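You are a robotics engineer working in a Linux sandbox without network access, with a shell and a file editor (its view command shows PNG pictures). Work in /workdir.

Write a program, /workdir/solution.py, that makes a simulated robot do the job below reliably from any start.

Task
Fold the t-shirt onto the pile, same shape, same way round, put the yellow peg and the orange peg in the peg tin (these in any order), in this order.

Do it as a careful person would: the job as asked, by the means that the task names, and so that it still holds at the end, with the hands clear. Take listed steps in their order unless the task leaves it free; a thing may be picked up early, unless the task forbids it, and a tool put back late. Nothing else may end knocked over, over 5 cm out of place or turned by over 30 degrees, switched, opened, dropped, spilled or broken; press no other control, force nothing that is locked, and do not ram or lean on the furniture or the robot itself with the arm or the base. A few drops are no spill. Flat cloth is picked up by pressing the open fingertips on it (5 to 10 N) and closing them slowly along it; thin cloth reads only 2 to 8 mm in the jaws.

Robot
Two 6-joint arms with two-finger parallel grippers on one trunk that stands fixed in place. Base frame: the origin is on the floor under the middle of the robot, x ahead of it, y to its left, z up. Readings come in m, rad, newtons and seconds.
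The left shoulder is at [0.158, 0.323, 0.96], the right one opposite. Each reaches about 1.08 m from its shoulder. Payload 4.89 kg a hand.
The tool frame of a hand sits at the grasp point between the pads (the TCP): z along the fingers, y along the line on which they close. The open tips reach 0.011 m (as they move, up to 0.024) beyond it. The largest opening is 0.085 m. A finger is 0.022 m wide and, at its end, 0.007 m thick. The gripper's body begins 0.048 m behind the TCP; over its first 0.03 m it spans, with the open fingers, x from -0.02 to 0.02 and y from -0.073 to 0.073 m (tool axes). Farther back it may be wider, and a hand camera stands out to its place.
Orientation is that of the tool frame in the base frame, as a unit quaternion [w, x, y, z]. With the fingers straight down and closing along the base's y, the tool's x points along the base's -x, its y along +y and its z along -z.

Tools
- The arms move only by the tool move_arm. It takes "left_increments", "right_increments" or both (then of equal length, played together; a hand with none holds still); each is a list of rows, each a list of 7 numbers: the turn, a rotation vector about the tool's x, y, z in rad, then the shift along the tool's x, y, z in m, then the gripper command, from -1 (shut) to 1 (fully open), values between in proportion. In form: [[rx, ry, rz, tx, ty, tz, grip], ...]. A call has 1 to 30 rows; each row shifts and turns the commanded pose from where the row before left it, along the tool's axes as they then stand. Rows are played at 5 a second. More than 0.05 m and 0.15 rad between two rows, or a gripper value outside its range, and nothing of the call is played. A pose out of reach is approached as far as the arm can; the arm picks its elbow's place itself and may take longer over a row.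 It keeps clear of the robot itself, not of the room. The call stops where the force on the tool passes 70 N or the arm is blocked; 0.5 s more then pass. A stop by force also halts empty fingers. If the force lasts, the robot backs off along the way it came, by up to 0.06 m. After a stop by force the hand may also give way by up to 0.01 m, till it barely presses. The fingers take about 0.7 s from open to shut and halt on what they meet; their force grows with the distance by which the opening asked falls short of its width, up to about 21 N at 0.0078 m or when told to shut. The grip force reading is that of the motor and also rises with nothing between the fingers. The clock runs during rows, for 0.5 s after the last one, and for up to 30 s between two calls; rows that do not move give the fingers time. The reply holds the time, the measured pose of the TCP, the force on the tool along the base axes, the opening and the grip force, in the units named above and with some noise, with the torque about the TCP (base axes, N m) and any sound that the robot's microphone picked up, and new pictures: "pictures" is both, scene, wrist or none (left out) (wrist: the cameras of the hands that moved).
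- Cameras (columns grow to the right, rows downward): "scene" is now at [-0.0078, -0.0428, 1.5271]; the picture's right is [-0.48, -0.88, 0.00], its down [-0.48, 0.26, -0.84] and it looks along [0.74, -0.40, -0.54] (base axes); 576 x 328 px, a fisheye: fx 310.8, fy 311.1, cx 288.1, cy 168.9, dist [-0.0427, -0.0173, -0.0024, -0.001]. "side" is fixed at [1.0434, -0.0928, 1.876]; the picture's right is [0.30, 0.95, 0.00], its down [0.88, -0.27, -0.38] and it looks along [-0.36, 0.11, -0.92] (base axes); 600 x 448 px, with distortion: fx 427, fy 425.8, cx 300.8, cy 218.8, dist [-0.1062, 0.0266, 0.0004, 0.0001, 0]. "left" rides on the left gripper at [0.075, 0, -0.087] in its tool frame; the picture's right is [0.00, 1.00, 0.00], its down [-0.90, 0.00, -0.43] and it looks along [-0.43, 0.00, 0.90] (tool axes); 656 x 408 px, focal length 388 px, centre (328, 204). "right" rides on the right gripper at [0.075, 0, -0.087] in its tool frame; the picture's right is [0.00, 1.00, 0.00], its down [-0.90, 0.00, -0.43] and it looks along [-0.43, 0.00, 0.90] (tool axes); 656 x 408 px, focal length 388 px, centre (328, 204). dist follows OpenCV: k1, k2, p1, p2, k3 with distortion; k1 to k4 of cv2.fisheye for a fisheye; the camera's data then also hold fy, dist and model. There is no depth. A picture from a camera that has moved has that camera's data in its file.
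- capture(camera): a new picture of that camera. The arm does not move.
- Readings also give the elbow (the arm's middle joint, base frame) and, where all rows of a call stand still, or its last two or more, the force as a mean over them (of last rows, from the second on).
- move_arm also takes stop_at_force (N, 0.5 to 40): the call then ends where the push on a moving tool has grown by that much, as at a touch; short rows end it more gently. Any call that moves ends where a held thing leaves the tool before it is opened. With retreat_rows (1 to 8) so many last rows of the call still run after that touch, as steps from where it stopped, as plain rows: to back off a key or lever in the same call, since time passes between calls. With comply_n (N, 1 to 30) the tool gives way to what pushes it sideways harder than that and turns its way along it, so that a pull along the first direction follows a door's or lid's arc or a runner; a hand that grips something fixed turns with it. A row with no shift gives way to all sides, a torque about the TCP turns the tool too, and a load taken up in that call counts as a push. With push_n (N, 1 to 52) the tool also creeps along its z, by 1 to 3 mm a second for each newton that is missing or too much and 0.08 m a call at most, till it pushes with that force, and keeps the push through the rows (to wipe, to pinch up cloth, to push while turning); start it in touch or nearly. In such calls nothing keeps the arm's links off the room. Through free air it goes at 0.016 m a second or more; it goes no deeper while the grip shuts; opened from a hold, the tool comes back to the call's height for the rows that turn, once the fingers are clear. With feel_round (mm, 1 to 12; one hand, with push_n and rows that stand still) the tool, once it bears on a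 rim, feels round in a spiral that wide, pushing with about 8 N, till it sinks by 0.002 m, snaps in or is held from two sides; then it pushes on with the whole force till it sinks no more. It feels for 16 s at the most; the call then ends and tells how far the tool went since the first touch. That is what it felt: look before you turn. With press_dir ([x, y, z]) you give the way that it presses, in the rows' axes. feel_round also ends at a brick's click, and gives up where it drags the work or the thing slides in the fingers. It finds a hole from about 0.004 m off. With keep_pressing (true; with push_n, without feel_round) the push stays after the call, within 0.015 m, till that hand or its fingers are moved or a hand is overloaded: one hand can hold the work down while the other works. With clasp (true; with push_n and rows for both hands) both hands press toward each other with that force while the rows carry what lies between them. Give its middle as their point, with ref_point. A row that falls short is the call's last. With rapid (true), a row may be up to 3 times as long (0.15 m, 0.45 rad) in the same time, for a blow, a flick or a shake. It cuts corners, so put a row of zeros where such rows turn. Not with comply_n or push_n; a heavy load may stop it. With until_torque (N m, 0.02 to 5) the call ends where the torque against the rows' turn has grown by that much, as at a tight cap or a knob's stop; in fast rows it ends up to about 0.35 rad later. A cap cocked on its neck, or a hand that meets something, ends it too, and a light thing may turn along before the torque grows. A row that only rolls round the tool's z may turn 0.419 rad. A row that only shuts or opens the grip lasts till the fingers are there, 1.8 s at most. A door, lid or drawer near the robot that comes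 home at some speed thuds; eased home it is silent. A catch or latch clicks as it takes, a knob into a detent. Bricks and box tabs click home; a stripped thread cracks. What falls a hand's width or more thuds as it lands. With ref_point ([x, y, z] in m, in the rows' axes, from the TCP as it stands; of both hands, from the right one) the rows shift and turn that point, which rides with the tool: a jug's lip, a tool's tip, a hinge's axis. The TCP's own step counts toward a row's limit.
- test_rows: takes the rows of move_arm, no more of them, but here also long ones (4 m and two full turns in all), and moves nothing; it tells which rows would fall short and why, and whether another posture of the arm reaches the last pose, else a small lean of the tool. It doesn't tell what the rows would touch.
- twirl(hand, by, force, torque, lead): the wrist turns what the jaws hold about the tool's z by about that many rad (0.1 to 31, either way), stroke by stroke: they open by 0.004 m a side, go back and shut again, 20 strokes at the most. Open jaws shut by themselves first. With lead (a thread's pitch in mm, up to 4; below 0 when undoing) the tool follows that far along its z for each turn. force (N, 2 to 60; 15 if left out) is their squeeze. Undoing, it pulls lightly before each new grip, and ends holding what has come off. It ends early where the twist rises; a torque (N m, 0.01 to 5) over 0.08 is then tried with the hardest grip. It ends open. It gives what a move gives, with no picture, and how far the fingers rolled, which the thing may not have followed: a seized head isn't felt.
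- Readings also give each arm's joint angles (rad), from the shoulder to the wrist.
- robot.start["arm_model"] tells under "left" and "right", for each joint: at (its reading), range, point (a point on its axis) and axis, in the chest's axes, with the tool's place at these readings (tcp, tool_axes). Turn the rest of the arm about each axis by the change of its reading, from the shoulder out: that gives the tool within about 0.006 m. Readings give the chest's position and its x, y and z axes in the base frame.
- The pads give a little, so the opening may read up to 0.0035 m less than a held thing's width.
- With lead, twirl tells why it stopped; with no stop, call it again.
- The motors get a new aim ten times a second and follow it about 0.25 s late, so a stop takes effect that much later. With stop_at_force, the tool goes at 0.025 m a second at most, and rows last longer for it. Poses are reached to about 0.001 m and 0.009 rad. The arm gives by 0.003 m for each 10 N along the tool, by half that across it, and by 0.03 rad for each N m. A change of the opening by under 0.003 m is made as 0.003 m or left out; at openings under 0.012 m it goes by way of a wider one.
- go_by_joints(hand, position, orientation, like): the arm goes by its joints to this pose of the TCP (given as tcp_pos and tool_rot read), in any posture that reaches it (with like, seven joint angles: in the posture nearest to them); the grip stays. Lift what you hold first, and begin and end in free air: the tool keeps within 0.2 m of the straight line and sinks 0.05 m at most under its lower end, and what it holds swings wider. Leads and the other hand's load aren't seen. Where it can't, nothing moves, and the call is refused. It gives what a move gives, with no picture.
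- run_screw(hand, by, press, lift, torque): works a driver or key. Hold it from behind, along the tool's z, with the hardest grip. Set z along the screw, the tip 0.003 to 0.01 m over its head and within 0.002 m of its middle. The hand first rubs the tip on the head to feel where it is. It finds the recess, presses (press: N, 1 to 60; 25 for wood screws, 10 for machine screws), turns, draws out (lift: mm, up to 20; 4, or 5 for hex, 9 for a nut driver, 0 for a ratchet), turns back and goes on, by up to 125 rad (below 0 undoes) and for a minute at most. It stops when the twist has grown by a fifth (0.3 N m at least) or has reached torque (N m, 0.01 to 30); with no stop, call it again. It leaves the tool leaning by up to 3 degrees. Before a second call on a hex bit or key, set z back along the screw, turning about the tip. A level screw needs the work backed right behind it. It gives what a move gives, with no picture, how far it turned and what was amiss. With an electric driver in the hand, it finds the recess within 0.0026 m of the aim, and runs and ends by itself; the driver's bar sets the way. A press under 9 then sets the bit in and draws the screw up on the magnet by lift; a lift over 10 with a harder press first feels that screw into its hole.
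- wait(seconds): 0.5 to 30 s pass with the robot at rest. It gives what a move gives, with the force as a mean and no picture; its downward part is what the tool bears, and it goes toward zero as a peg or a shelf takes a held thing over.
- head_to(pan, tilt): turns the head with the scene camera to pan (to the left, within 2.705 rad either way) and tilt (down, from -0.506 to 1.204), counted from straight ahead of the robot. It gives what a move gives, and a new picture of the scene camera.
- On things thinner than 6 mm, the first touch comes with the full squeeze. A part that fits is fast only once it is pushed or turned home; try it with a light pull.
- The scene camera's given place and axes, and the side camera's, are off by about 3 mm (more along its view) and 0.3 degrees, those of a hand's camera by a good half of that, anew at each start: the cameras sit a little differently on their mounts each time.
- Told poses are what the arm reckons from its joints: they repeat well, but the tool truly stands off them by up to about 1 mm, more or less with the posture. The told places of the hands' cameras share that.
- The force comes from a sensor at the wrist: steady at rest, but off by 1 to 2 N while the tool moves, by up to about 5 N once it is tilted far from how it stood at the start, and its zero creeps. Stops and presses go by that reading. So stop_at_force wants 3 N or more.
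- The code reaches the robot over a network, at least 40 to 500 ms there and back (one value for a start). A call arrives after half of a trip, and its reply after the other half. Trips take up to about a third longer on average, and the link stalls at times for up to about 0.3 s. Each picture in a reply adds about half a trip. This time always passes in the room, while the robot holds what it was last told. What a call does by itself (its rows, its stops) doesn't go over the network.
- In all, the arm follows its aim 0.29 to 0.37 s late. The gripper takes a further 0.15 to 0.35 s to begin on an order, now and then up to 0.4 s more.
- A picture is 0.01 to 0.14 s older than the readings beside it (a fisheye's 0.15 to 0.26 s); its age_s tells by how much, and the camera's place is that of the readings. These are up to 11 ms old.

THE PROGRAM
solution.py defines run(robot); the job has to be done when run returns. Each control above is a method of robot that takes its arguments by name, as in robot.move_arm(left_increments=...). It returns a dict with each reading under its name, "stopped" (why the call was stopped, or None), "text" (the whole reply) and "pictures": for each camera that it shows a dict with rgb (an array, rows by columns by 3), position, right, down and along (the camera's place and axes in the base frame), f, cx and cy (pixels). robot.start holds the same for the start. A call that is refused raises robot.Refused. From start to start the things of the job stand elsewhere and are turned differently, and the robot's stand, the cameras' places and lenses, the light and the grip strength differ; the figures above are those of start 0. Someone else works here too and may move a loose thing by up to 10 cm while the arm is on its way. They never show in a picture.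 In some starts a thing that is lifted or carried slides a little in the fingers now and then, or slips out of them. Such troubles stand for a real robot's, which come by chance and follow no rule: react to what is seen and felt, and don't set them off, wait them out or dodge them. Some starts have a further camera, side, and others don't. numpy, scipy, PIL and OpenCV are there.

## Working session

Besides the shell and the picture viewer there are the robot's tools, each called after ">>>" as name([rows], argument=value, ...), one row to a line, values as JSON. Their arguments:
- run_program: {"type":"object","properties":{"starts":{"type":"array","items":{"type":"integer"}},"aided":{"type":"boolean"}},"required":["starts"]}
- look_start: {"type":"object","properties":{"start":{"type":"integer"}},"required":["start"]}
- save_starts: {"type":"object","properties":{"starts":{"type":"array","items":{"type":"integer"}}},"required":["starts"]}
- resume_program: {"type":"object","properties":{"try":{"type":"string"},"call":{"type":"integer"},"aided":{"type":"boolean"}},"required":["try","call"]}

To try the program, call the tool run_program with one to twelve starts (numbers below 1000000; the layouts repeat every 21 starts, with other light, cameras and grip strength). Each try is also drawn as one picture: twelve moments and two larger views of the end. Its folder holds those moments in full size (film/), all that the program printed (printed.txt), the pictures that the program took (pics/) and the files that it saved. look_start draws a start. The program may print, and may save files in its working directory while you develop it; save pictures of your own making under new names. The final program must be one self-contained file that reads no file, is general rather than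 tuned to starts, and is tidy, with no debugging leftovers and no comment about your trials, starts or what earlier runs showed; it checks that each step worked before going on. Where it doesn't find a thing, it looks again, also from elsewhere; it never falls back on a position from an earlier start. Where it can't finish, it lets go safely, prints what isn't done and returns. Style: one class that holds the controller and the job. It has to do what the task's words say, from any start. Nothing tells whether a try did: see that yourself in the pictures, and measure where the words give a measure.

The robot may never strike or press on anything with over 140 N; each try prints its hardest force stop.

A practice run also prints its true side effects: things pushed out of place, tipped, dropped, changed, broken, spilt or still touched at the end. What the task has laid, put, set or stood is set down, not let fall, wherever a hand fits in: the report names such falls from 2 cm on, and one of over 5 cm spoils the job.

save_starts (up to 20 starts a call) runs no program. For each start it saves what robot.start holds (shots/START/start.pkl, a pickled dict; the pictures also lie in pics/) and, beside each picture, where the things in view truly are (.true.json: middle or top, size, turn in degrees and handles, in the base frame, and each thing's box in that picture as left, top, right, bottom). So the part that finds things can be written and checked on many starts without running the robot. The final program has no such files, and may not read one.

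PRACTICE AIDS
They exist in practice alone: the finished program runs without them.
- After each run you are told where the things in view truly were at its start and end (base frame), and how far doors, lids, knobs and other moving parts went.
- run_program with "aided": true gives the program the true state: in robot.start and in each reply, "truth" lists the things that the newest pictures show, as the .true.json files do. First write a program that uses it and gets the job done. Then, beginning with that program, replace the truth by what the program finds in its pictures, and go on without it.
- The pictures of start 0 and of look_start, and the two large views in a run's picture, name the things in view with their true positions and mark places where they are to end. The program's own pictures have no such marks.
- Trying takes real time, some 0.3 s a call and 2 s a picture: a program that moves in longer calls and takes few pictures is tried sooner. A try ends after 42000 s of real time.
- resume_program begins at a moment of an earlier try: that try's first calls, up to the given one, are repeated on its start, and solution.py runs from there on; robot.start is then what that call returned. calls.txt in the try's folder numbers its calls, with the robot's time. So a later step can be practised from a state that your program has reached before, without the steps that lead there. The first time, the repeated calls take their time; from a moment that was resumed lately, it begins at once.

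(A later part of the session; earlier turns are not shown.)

```bash
cd /workdir; ls; cp -n src/main.py src/main_011.py; sed -n 1,520p src/main.py
```

```text
dev
pics
runs
shots
solution.py
src
start0
v
"""Fold a crumpled t-shirt onto its pile, then put two pegs in the peg tin.

Places are complex numbers in the table's frame: the real part is the depth from
the table's near edge, the imaginary part runs to the left along that edge.
Heights are counted from the table top.
"""
from collections import namedtuple

import cv2
import numpy as np
from scipy.spatial.transform import Rotation

# A pose of the fingertips. `lean` is the way the fingers point, as long as their angle from upright.
Pose = namedtuple("Pose", "at height yaw lean width")
Place = namedtuple("Place", "at yaw")

HANDS = ("left", "right")
SIDE = {"left": 1, "right": -1}
DEG = np.pi / 180
DOWN = np.diag([-1.0, 1.0, -1.0])
FULL_OPENING = 0.085
USUAL_TABLE_HEIGHT = 0.74
FRONT_FACE = 0.016  # seen from the head, the table's front face adds this much to its top
UPRIGHT_REACH = 0.915
CORNERS = np.array([1 + 1j, -1 + 1j, -1 - 1j, 1 - 1j])
PEGS = ("yellow peg", "orange peg")
HEM_HALF = 0.205  # from the hem to the line on which the shirt is halved
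HALF_WIDTH = 0.088  # of the folded shirt
PINCH_LINE = 0.068  # this far from the pile's middle, both fingers still bear on it
PINCH_WIDTH = 0.035
TUCK_WIDTH = 0.035
REACH_IN = 0.085
TUCK_SPOTS = {"right": (0.058, 0.135), "left": (-0.07, 0.1)}  # how far toward the collar a hand grips; its lift

# Colours as (log red/green, log blue/green), counted from the colour of the table's wood.
COLOURS = {
    "wood": lambda r, b: (abs(r) < 0.11) & (abs(b) < 0.13),
    "shirt": lambda r, b: (b - r > 0.8) & (b > 0.3),
    "print": lambda r, b: (b < 0.15) & (r > -0.3),
    "pile": lambda r, b: (r > 0.22) & (b > 0.14),
    "tin": lambda r, b: (r < -0.36) & (b < 0.2),
    "yellow peg": lambda r, b: (b < -0.4) & (r < 0.24) & (r > -0.3),
    "orange peg": lambda r, b: (r > 0.3) & (b < -0.1),
}
# The height at which a thing's outline is seen, and the least area and greatest radius of that outline.
OUTLINES = {
    "shirt": (0.006, 0.012, 0.35),
    "pile": (0.03, 0.028, 0.2),
    "tin": (0.036, 0.008, 0.125),
    "yellow peg": (0.011, 0.0003, 0.065),
    "orange peg": (0.011, 0.0003, 0.065),
}


class LaundryRobot:
    def __init__(self, robot):
        self.robot = robot
        self.readings = dict(robot.start)
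        self.table_z = USUAL_TABLE_HEIGHT
        self.origin, self.inward = 0j, 1 + 0j
        self.table_ends = (0.0, 0.0)
        self.places = {}
        self.aim = {}
        self.picked = {}
        self.picture = None
        self.pile = self.pile_home = self.pile_spot = self.pile_size = self.pile_height = None
        self.tin_home = self.shirt_line = self.packet_offset = None
        self.read_aims()

    # ------------------------------------------------------------------ geometry

    @staticmethod
    def unit(angle):
        return np.exp(1j * angle)

    @staticmethod
    def wrap(angle, about=0.0, period=2 * np.pi):
        return about + (angle - about + period / 2) % period - period / 2

    @staticmethod
    def tip_length(width):
        """How far the fingertips reach beyond the TCP at this opening."""
        return np.sqrt(0.0572 ** 2 - max(width / 2 - 0.005, 0) ** 2) - 0.0332

    @staticmethod
    def distance_to_line(points, start, end):
        along = np.clip(((points - start) / (end - start + 1e-9)).real, 0, 1)
        return abs(points - start - along * (end - start))

    @staticmethod
    def rectangle(points):
        """The smallest rectangle round the points: its Place (yaw along its length) and size."""
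        (x, y), (a, b), angle = cv2.minAreaRect(np.c_[points.real, points.imag].astype(np.float32))
        return Place(complex(x, y), angle * DEG + (a < b) * np.pi / 2), complex(max(a, b), min(a, b))

    def to_base(self, at, height):
        flat = self.origin + np.asarray(at) * self.inward
        return np.stack([flat.real, flat.imag, np.broadcast_to(self.table_z + height, flat.shape)], -1)

    def to_table(self, point):
        return (complex(point[0], point[1]) - self.origin) / self.inward

    def shoulder(self, hand):
        return self.to_table(self.robot.start["arm_model"][hand]["point"][0])

    def heading(self, hand, at):
        return np.angle(at - self.shoulder(hand))

    def tool_frame(self, pose):
        """The TCP and the tool's axes in the base frame."""
        lean = pose.lean * self.inward
        axes = (Rotation.from_rotvec([lean.imag, -lean.real, 0])
                * Rotation.from_rotvec([0, 0, pose.yaw + np.angle(self.inward)])).as_matrix() @ DOWN
        return self.to_base(pose.at, pose.height) - self.tip_length(pose.width) * axes[:, 2], axes

    def measured_pose(self, hand, width, about):
        w, x, y, z = self.readings[hand + "_tool_rot"]
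        axes = Rotation.from_quat([x, y, z, w]).as_matrix()
        tip = np.array(self.readings[hand + "_tcp_pos"]) + self.tip_length(width) * axes[:, 2]
        lean = np.arccos(np.clip(-axes[2, 2], -1, 1)) * self.unit(np.arctan2(axes[1, 2], axes[0, 2]))
        upright = Rotation.from_rotvec([-lean.imag, lean.real, 0]).as_matrix() @ axes @ DOWN
        yaw = np.arctan2(upright[1, 0], upright[0, 0]) - np.angle(self.inward)
        return Pose(self.to_table(tip), tip[2] - self.table_z, self.wrap(yaw, about), lean / self.inward, width)

    def spare_reach(self, hand, pose):
        """How much farther the arm could stretch in this pose."""
        tcp, axes = self.tool_frame(pose)
        shoulder = np.add(self.robot.start["arm_model"][hand]["point"][0], self.robot.start["chest position"])
        wrist = tcp - 0.242 * axes[:, 2] - shoulder
        pan = np.arctan2(wrist[1], wrist[0]) + SIDE[hand] * np.arcsin(min(0.134 / np.hypot(*wrist[:2]), 1))
        across = np.array([-np.sin(pan), np.cos(pan), 0])
        link = np.cross(axes[:, 2], across)
        return 0.817 - np.linalg.norm(wrist - 0.1 * link / np.linalg.norm(link) + SIDE[hand] * 0.134 * across)

    def in_reach(self, hand, pose):
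        """The pose, leaned away from the shoulder as far as the arm needs to get there."""
        step = 2 * DEG * self.unit(self.heading(hand, pose.at))
        while self.spare_reach(hand, pose) < 0.01 and abs(pose.lean) < 75 * DEG:
            pose = pose._replace(lean=pose.lean + step)
        return pose

    def level_in_reach(self, hand, pose):
        """The pose brought into reach, first by the lean that keeps both fingertips level."""
        step = 2 * DEG * self.unit(self.wrap(pose.yaw, self.heading(hand, pose.at), np.pi))
        while self.spare_reach(hand, pose) < 0.01 and abs(pose.lean + step) < 38 * DEG:
            pose = pose._replace(lean=pose.lean + step)
        return self.in_reach(hand, pose)

    def grip_pose(self, hand, at, yaw, width, play=0.0, most_lean=42):
        """A pose with both fingertips level, as upright and as near this yaw as reach allows, or None."""
        heading = self.heading(hand, at)
        turns = np.arange(-play, play + 1, 5)
        options = sorted(((lean, turn) for lean in range(0, most_lean + 1, 3) for turn in turns),
                         key=lambda option: option[0] + 0.7 * abs(option[1]))
        for lean, turn in options:
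            way = self.wrap(yaw + turn * DEG, heading, np.pi)
            pose = Pose(at, 0.0, way, lean * DEG * self.unit(way), width)
            if self.spare_reach(hand, pose) > 0.01:
                return pose
        return None

    # ------------------------------------------------------------------ motion

    def call(self, control, **arguments):
        reply = getattr(self.robot, control)(**arguments)
        self.readings.update(reply)
        return reply

    def read_aims(self):
        for hand in HANDS:
            width = min(self.readings[hand + "_opening"], FULL_OPENING)
            self.aim[hand] = self.measured_pose(hand, width, 0.0)

    def force(self, hand):
        return np.array(self.readings[hand + "_ft_force"])

    def opening(self, hand):
        return self.readings[hand + "_opening"]

    def move(self, *steps, **options):
        """Play the steps and return the last reply.

        A step maps hands to poses; "stride" is its longest row (m), "rows" their least number.
        """
        hands = [hand for hand in HANDS if any(hand in step for step in steps)]
        rows = {hand: [] for hand in hands}
        for step in steps:
            goals = {hand: step.get(hand, self.aim[hand]) for hand in hands}
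            stride, count = step.get("stride", 0.048), step.get("rows", 1)
            for hand, goal in goals.items():
                start = self.aim[hand]
                shift = np.linalg.norm(self.tool_frame(goal)[0] - self.tool_frame(start)[0])
                turn = np.hypot(goal.yaw - start.yaw, abs(goal.lean - start.lean))
                count = max(count, int(np.ceil(max(shift / stride, turn / (2.9 * max(stride, 0.048))))))
            for hand, goal in goals.items():
                rows[hand] += self.rows_between(self.aim[hand], goal, count)
                self.aim[hand] = goal
        for first in range(0, len(rows[hands[0]]), 30):
            part = {hand + "_increments": rows[hand][first:first + 30] for hand in hands}
            table = np.concatenate(list(part.values()))
            rapid = (np.linalg.norm(table[:, :3], axis=1).max() > 0.149
                     or np.linalg.norm(table[:, 3:6], axis=1).max() > 0.0499)
            reply = self.call("move_arm", **part, **options, **({"rapid": True} if rapid else {}))
            if reply["stopped"]:
                break
        for hand in hands:
            aim = self.aim[hand]
            miss = np.linalg.norm(self.tool_frame(aim)[0] - self.readings[hand + "_tcp_pos"])
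            if reply["stopped"] or miss > 0.012:
                self.aim[hand] = self.measured_pose(hand, aim.width, aim.yaw)
        return reply

    def rows_between(self, start, goal, count):
        rows = []
        tcp, axes = self.tool_frame(start)
        for index in range(1, count + 1):
            pose = Pose(*(a + (b - a) * index / count for a, b in zip(start, goal)))
            next_tcp, next_axes = self.tool_frame(pose)
            row = [*Rotation.from_matrix(axes.T @ next_axes).as_rotvec(), *(axes.T @ (next_tcp - tcp)),
                   np.clip(2 * pose.width / FULL_OPENING - 1, -1, 1)]
            rows.append([float(value) for value in row])
            tcp, axes = next_tcp, next_axes
        return rows

    def raised(self, hand, pose, height):
        return self.in_reach(hand, pose._replace(height=height))

    def rest_pose(self, hand):
        return Pose(self.shoulder(hand) + 0.4, 0.3, 0.0, 0j, FULL_OPENING)

    def travel(self, goals, clearance=0.12):
        """Steps that take hands to these poses, up and over whatever lies on the table."""
        up = {hand: self.raised(hand, self.aim[hand], clearance)
              for hand in goals if self.aim[hand].height < clearance - 0.01}
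        over = {hand: self.raised(hand, goal, max(goal.height, clearance)) for hand, goal in goals.items()}
        steps = [{**up, "stride": 0.07}] if up else []
        steps.append({**over, "stride": 0.12})
        if any(goal.height < clearance for goal in goals.values()):
            steps.append({**goals, "stride": 0.06})
        return steps

    def rest(self):
        self.move(*self.travel({hand: self.rest_pose(hand) for hand in HANDS}))

    def with_other_resting(self, hand, pose):
        return {**{other: self.rest_pose(other) for other in HANDS}, hand: pose}

    def touch(self, hand, at, expected):
        """Feel for the height of a surface."""
        pose = self.in_reach(hand, Pose(at, expected + 0.03, self.heading(hand, at), 0j, 0.0))
        self.move(*self.travel(self.with_other_resting(hand, pose), expected + 0.12), {"rows": 2})
        if not self.move({hand: pose._replace(height=expected - 0.04)}, stop_at_force=5)["stopped"]:
            raise RuntimeError("felt no surface where one was expected")
        return self.aim[hand].height - 0.011 * np.sin(abs(pose.lean))

    # ------------------------------------------------------------------ vision

    @staticmethod
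    def project(camera, points):
        ray = (points - camera["position"]) @ np.array([camera["right"], camera["down"], camera["along"]]).T
        flat = (ray[..., 0] + 1j * ray[..., 1]) / np.maximum(ray[..., 2], 1e-3)
        if camera.get("model") == "fisheye":
            angle = np.minimum(np.arctan(abs(flat)), 1.3)
            flat = flat / (abs(flat) + 1e-9) * angle * np.polyval([*camera["dist"][::-1], 1], angle ** 2)
        return (camera["f"] * flat.real + camera["cx"],
                camera.get("fy", camera["f"]) * flat.imag + camera["cy"])

    @staticmethod
    def tints(picture):
        """Log red/green, log blue/green and log brightness of each pixel, counted from the wood's."""
        logs = np.log(cv2.GaussianBlur(picture["rgb"].astype(np.float32), (0, 0), 0.6) + 4)
        tints = np.dstack([logs[..., 0] - logs[..., 1], logs[..., 2] - logs[..., 1], logs[..., 1]])
        lit = tints[tints[..., 2] > 3.5]
        counts, reds, blues = np.histogram2d(lit[:, 0], lit[:, 1], [40, 50], [[0.05, 0.45], [-0.7, -0.2]])
        counts = cv2.GaussianBlur(counts, (0, 0), 2)
        peaks = (counts == cv2.dilate(counts, np.ones((7, 7)))) & (counts >= 0.12 * counts.max())
        yellowest = blues[:-1] < blues[peaks.any(axis=0).argmax()] + 0.12
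        red, blue = np.unravel_index((counts * yellowest).argmax(), counts.shape)
        wood = lit[(abs(lit[:, 0] - reds[red]) < 0.06) & (abs(lit[:, 1] - blues[blue]) < 0.06)]
        return tints - (np.median(wood, axis=0) if len(wood) > 500 else np.float32([0.22, -0.39, 4.6]))

    def top_view(self, picture, centre, half, height, step):
        """A grid of places round the centre, and the tints that the picture shows there at this height."""
        if "tints" not in picture:
            picture["tints"] = self.tints(picture)
        ticks = np.arange(-half, half, step)
        grid = centre + ticks[:, None] + 1j * ticks[None, :]
        columns, rows = self.project(picture, self.to_base(grid, height))
        return grid, cv2.remap(picture["tints"], columns.astype(np.float32), rows.astype(np.float32),
                               cv2.INTER_LINEAR, borderValue=(0, 0, -9))

    @staticmethod
    def coloured(view, name, darkest=-1.7):
        return COLOURS[name](view[..., 0], view[..., 1]) & (view[..., 2] > darkest)

    @staticmethod
    def morph(mask, operation, size):
        kernel = cv2.getStructuringElement(cv2.MORPH_ELLIPSE, (size, size))
        return cv2.morphologyEx(mask.astype(np.uint8), operation, kernel) > 0

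    @staticmethod
    def patches(mask):
        """The mask's patches with their holes filled, largest first."""
        contours, _ = cv2.findContours(mask.astype(np.uint8), cv2.RETR_EXTERNAL, cv2.CHAIN_APPROX_NONE)
        return [cv2.drawContours(np.zeros(mask.shape, np.uint8), [contour], 0, 1, -1) > 0
                for contour in sorted(contours, key=cv2.contourArea, reverse=True)[:6]]

    def on_table(self, at, margin=0.0):
        return ((at.real > margin) & (at.real < 0.7 - margin)
                & (at.imag > self.table_ends[0] + margin) & (at.imag < self.table_ends[1] - margin))

    def outline(self, picture, name, centre, half, step, whole=True):
        """The places that a thing covers, or None; unless `whole`, a part of it may be hidden."""
        height, area, radius = OUTLINES[name]
        grid, view = self.top_view(picture, centre, half, height, step)
        blurred = name in PEGS and not whole
        mask = self.coloured(view * (2, 2, 1) if blurred else view, name)
        mask = self.morph(mask & self.on_table(grid, 0.025 if blurred else 0.0), cv2.MORPH_CLOSE, 5)
        hidden = view[..., 2] < -1.25
        hidden[[0, -1], :] = hidden[:, [0, -1]] = True
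        patches = self.patches(self.morph(mask, cv2.MORPH_OPEN, 3))
        for patch in sorted(patches, key=lambda patch: -(view[patch, :2] ** 4).sum()):
            points = grid[patch]
            if len(points) * step ** 2 < area * (1 if whole else 0.3) or abs(points - points.mean()).max() > radius:
                continue
            inner, outer = (self.morph(patch, cv2.MORPH_DILATE, 2 * int(gap / step) + 1) for gap in (0.008, 0.018))
            ring = outer & ~inner & self.on_table(grid)
            if self.coloured(view, "wood")[ring].mean() > 0.35 and (hidden[ring].mean() < 0.08 or not whole):
                return points
        return None

    def scene_picture(self, pan):
        return self.call("head_to", pan=float(pan), tilt=0.72)["pictures"]["scene"]

    def look_at(self, hand, at, height, way=None):
        """A picture of this place from a hand's camera."""
        way = self.heading(hand, at) if way is None else way
        pose = Pose(at + (0.09 - 0.58 * height) * self.unit(way), height, way, 0j, FULL_OPENING)
        while self.spare_reach(hand, pose) < 0.01:
            pose = pose._replace(at=pose.at - 0.01 * self.unit(way))
        self.move(*self.travel(self.with_other_resting(hand, pose)), {"rows": 1})
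        self.picture = self.call("capture", camera=hand)["pictures"][hand]
        return self.picture

    def nearer_hand(self, *places):
        return min(HANDS, key=lambda hand: max(abs(at - self.shoulder(hand)) for at in places))

    def find_table(self, picture):
        """Set the table's frame from the straight edge of wood that faces the robot."""
        grid, view = self.top_view(picture, self.to_table((0.6, 0)), 1.2, 0.0, 0.005)
        wood = self.morph(self.coloured(view, "wood", -0.75), cv2.MORPH_CLOSE, 3)
        top = np.any([np.zeros_like(wood)] + [patch for patch in self.patches(self.morph(wood, cv2.MORPH_OPEN, 7))
                                              if patch.sum() > 2500], axis=0)
        if top.sum() < 8000:
            return False
        inner = self.origin + grid[top][::10] * self.inward
        rim = self.origin + grid[top & ~self.morph(top, cv2.MORPH_ERODE, 3)] * self.inward

        def edge_points(angle):
            depth = (rim / self.unit(angle)).real
            lines = np.percentile((inner / self.unit(angle)).real, 8) - np.arange(0, 0.2, 0.004)
            near = abs(depth - lines[:, None]) < 0.007
            return rim[near[near.sum(axis=1).argmax()]]

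        rough = max(np.arange(-60, 60, 0.5) * DEG, key=lambda angle: len(edge_points(angle)))
        edge = edge_points(rough) / self.unit(rough)
        if len(edge) < 80 or not 0.3 < edge.real.mean() < 1.0:
            return False
        self.inward = self.unit(rough - np.arctan(np.polyfit(edge.imag, edge.real, 1)[0]))
        self.origin = (np.median((edge_points(rough) / self.inward).real) + FRONT_FACE) * self.inward
        self.table_ends = (0.0, 0.0)
        self.widen_table(picture)
        self.read_aims()
        return True

    def widen_table(self, picture):
        """Let the table's ends take in all of its top that the picture shows."""
        grid, view = self.top_view(picture, 0j, 1.3, 0.0, 0.005)
        wood = self.coloured(view, "wood", -0.75)
        bands = [wood[(grid.real[:, 0] > depth) & (grid.real[:, 0] < depth + 0.06)].mean(axis=0) > 0.9
                 for depth in (0.01, 0.2, 0.4)]
        top = np.r_[self.table_ends, grid.imag[0, self.morph(np.any(bands, axis=0)[None], cv2.MORPH_OPEN, 9)[0]]]
        self.table_ends = (top.min(), top.max())

    def rough_place(self, picture, name):
        points = self.outline(picture, name, 0.3 + 1j * np.mean(self.table_ends), 0.9, 0.003, whole=False)
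        return None if points is None else points.mean()

    def sightings(self, name):
        """Where a thing may be: where it was last seen, then where the head and the hands see it."""
        yield self.places.get(name)
        self.rest()
        yield self.rough_place(self.scene_picture(np.angle(self.inward)), name)
        for at in 0.24 + 1j * np.linspace(self.table_ends[0] + 0.15, self.table_ends[1] - 0.2, 5):
            self.widen_table(self.look_at(self.nearer_hand(at), at, 0.42))
            yield self.rough_place(self.picture, name)

    def inspect(self, name):
        """Look at a thing from close by and return its outline."""
        height, half, step = (0.31, 0.36, 0.0015) if name in ("shirt", "pile") else (0.2, 0.22, 0.001)
        for at in self.sightings(name):
            for extra in (0.0, 0.1, 0.05):
                if at is None:
                    break
                picture = self.look_at(self.nearer_hand(at), at, height + extra)
                points = self.outline(picture, name, at, half, step)
                if points is not None:
                    self.places[name] = points.mean()
                    return points
                at = self.rough_place(picture, name)
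        raise RuntimeError(f"the {name} is nowhere to be seen")

    def glance(self, picture):
        """Note roughly where everything is, and look for what this picture does not show."""
        for name in OUTLINES:
            at = self.rough_place(picture, name)
            if at is None:
                self.inspect(name)
            else:
                self.places[name] = at

    def survey(self):
        """Find the table and, roughly, everything on it."""
        self.rest()
        if not any(self.find_table(self.scene_picture(pan)) for pan in (0, -0.7, 0.7)):
            raise RuntimeError("the table is nowhere to be seen")
        picture = self.scene_picture(np.angle(self.inward))
        self.find_table(picture)
        self.glance(picture)

    # ------------------------------------------------------------------ pegs and tin

    def peg_place(self, name):
        points = self.inspect(name)
        middle = points.mean()
        yaw = np.angle(((points - middle) ** 2).sum()) / 2
        along = ((points - middle) / self.unit(yaw)).real
        return Place(middle + (along.max() + along.min()) / 2 * self.unit(yaw), yaw)

    def tin_place(self):
        return self.rectangle(self.inspect("tin"))

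    def carry(self, hand, grip, goal, lift, thickness, opening):
        """Grip a thing, carry it to the goal and set it down; tell whether it stayed in the hand."""
        def holding():
            return thickness[0] < self.opening(hand) < thickness[1]

        self.move(*self.travel({hand: grip._replace(height=grip.height + 0.05)}), {hand: grip})
        self.move({hand: grip._replace(width=0.0), "rows": 3}, {"rows": 2})
        grip, goal = self.aim[hand], goal._replace(width=0.0)
        held = holding()
        if held:
            reply = self.move({hand: grip._replace(height=grip.height + lift)},
                              {hand: goal._replace(height=goal.height + lift), "stride": 0.04},
                              {hand: goal._replace(height=goal.height + min(lift, 0.02))})
            held = not reply["stopped"] and holding()
        if held:
            self.move({hand: goal._replace(height=goal.height - 0.001)}, stop_at_force=4)
        self.move({hand: self.aim[hand]._replace(width=opening), "rows": 2}, {"rows": 2},
                  {hand: self.raised(hand, self.aim[hand]._replace(width=opening), 0.09)})
        return held

    def move_peg(self, name, peg, goal, floor=0.0):
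        """Take a peg to a Place; a goal without a yaw keeps the peg's own."""
        hand = self.nearer_hand(peg.at, goal.at)
        grip = self.grip_pose(hand, peg.at, peg.yaw, 0.045, play=35)
        if grip is None:
            raise RuntimeError(f"the {name} is out of reach")
        skew = abs(self.wrap(grip.yaw - peg.yaw, 0, np.pi))
        grip = grip._replace(height=0.004 + 0.011 * np.sin(abs(grip.lean)), width=0.042 + 0.04 * skew)
        yaw = grip.yaw if goal.yaw is None else self.wrap(goal.yaw, self.heading(hand, goal.at), np.pi)
        down = Pose(goal.at, grip.height + floor, yaw, abs(grip.lean) * self.unit(yaw), 0.0)
        if self.carry(hand, grip, self.in_reach(hand, down), 0.065, (0.009, 0.026), 0.027):
            self.places[name] = goal.at
            return True
        self.places[name] = self.aim[hand].at
        return False

    def slide_tin(self, goal):
        """Hold the tin by its rim and move it, just clear of the table, to a Place."""
        for _ in range(4):
            tin, size = self.tin_place()
            turn = self.wrap(goal.yaw - tin.yaw, 0, np.pi)
            if abs(tin.at - goal.at) < 0.015 and abs(turn) < 10 * DEG:
                return
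            hand = self.nearer_hand(tin.at, goal.at)
            options = []
            for wall in range(4):
                way = self.unit(tin.yaw + wall * np.pi / 2)
                rim = way * ((size.imag if wall % 2 else size.real) / 2 - 0.004)
                yaw = self.wrap(np.angle(way) + np.pi / 2, self.heading(hand, tin.at), np.pi)
                for lean in np.arange(0, 36, 5) * DEG:
                    grip = Pose(tin.at + rim, 0.018, yaw, lean * self.unit(yaw), 0.04)
                    down = Pose(goal.at + rim * self.unit(turn), 0.018, yaw + turn,
                                lean * self.unit(yaw + turn), 0.0)
                    spare = min(self.spare_reach(hand, grip), self.spare_reach(hand, down))
                    twisted = abs(down.yaw - self.heading(hand, down.at)) > 150 * DEG
                    options.append((lean + abs(rim) + twisted + 100 * max(0.01 - spare, 0), grip, down))
            _, grip, down = min(options, key=lambda option: option[0])
            held = self.carry(hand, grip, down, 0.005, (0.0012, 0.009), 0.04)
            self.places["tin"] = goal.at if held else self.aim[hand].at
        raise RuntimeError("the tin would not go where it should")

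    def free_spot(self, start, radius, allowed):
        """The handiest place for a thing of this size among those that the test allows."""
        spots = (np.arange(0, 0.6, 0.01)[:, None] + 1j * np.arange(-1.2, 1.2, 0.01)).ravel()
        spots = spots[self.on_table(spots, radius + 0.015) & allowed(spots)]
        if not len(spots):
            raise RuntimeError("there is no free place on the table")
        stretch = np.min([np.maximum(abs(spots - self.shoulder(hand)), abs(start - self.shoulder(hand)) - 0.1)
                          for hand in HANDS], axis=0)
        return spots[np.argmin(abs(spots - start) + 6 * np.maximum(stretch - UPRIGHT_REACH, 0))]

    def clear_of_work(self, at):
        """How far places are from the strip of table on which the shirt and the pile will move."""
        return np.maximum(at.real - 0.35, at.imag - self.shirt_line - 0.23)

    def make_room(self):
        """Move the pegs and the tin out of the way, as far as they are in it."""
        home = parking = self.tin_place()[0].at
```

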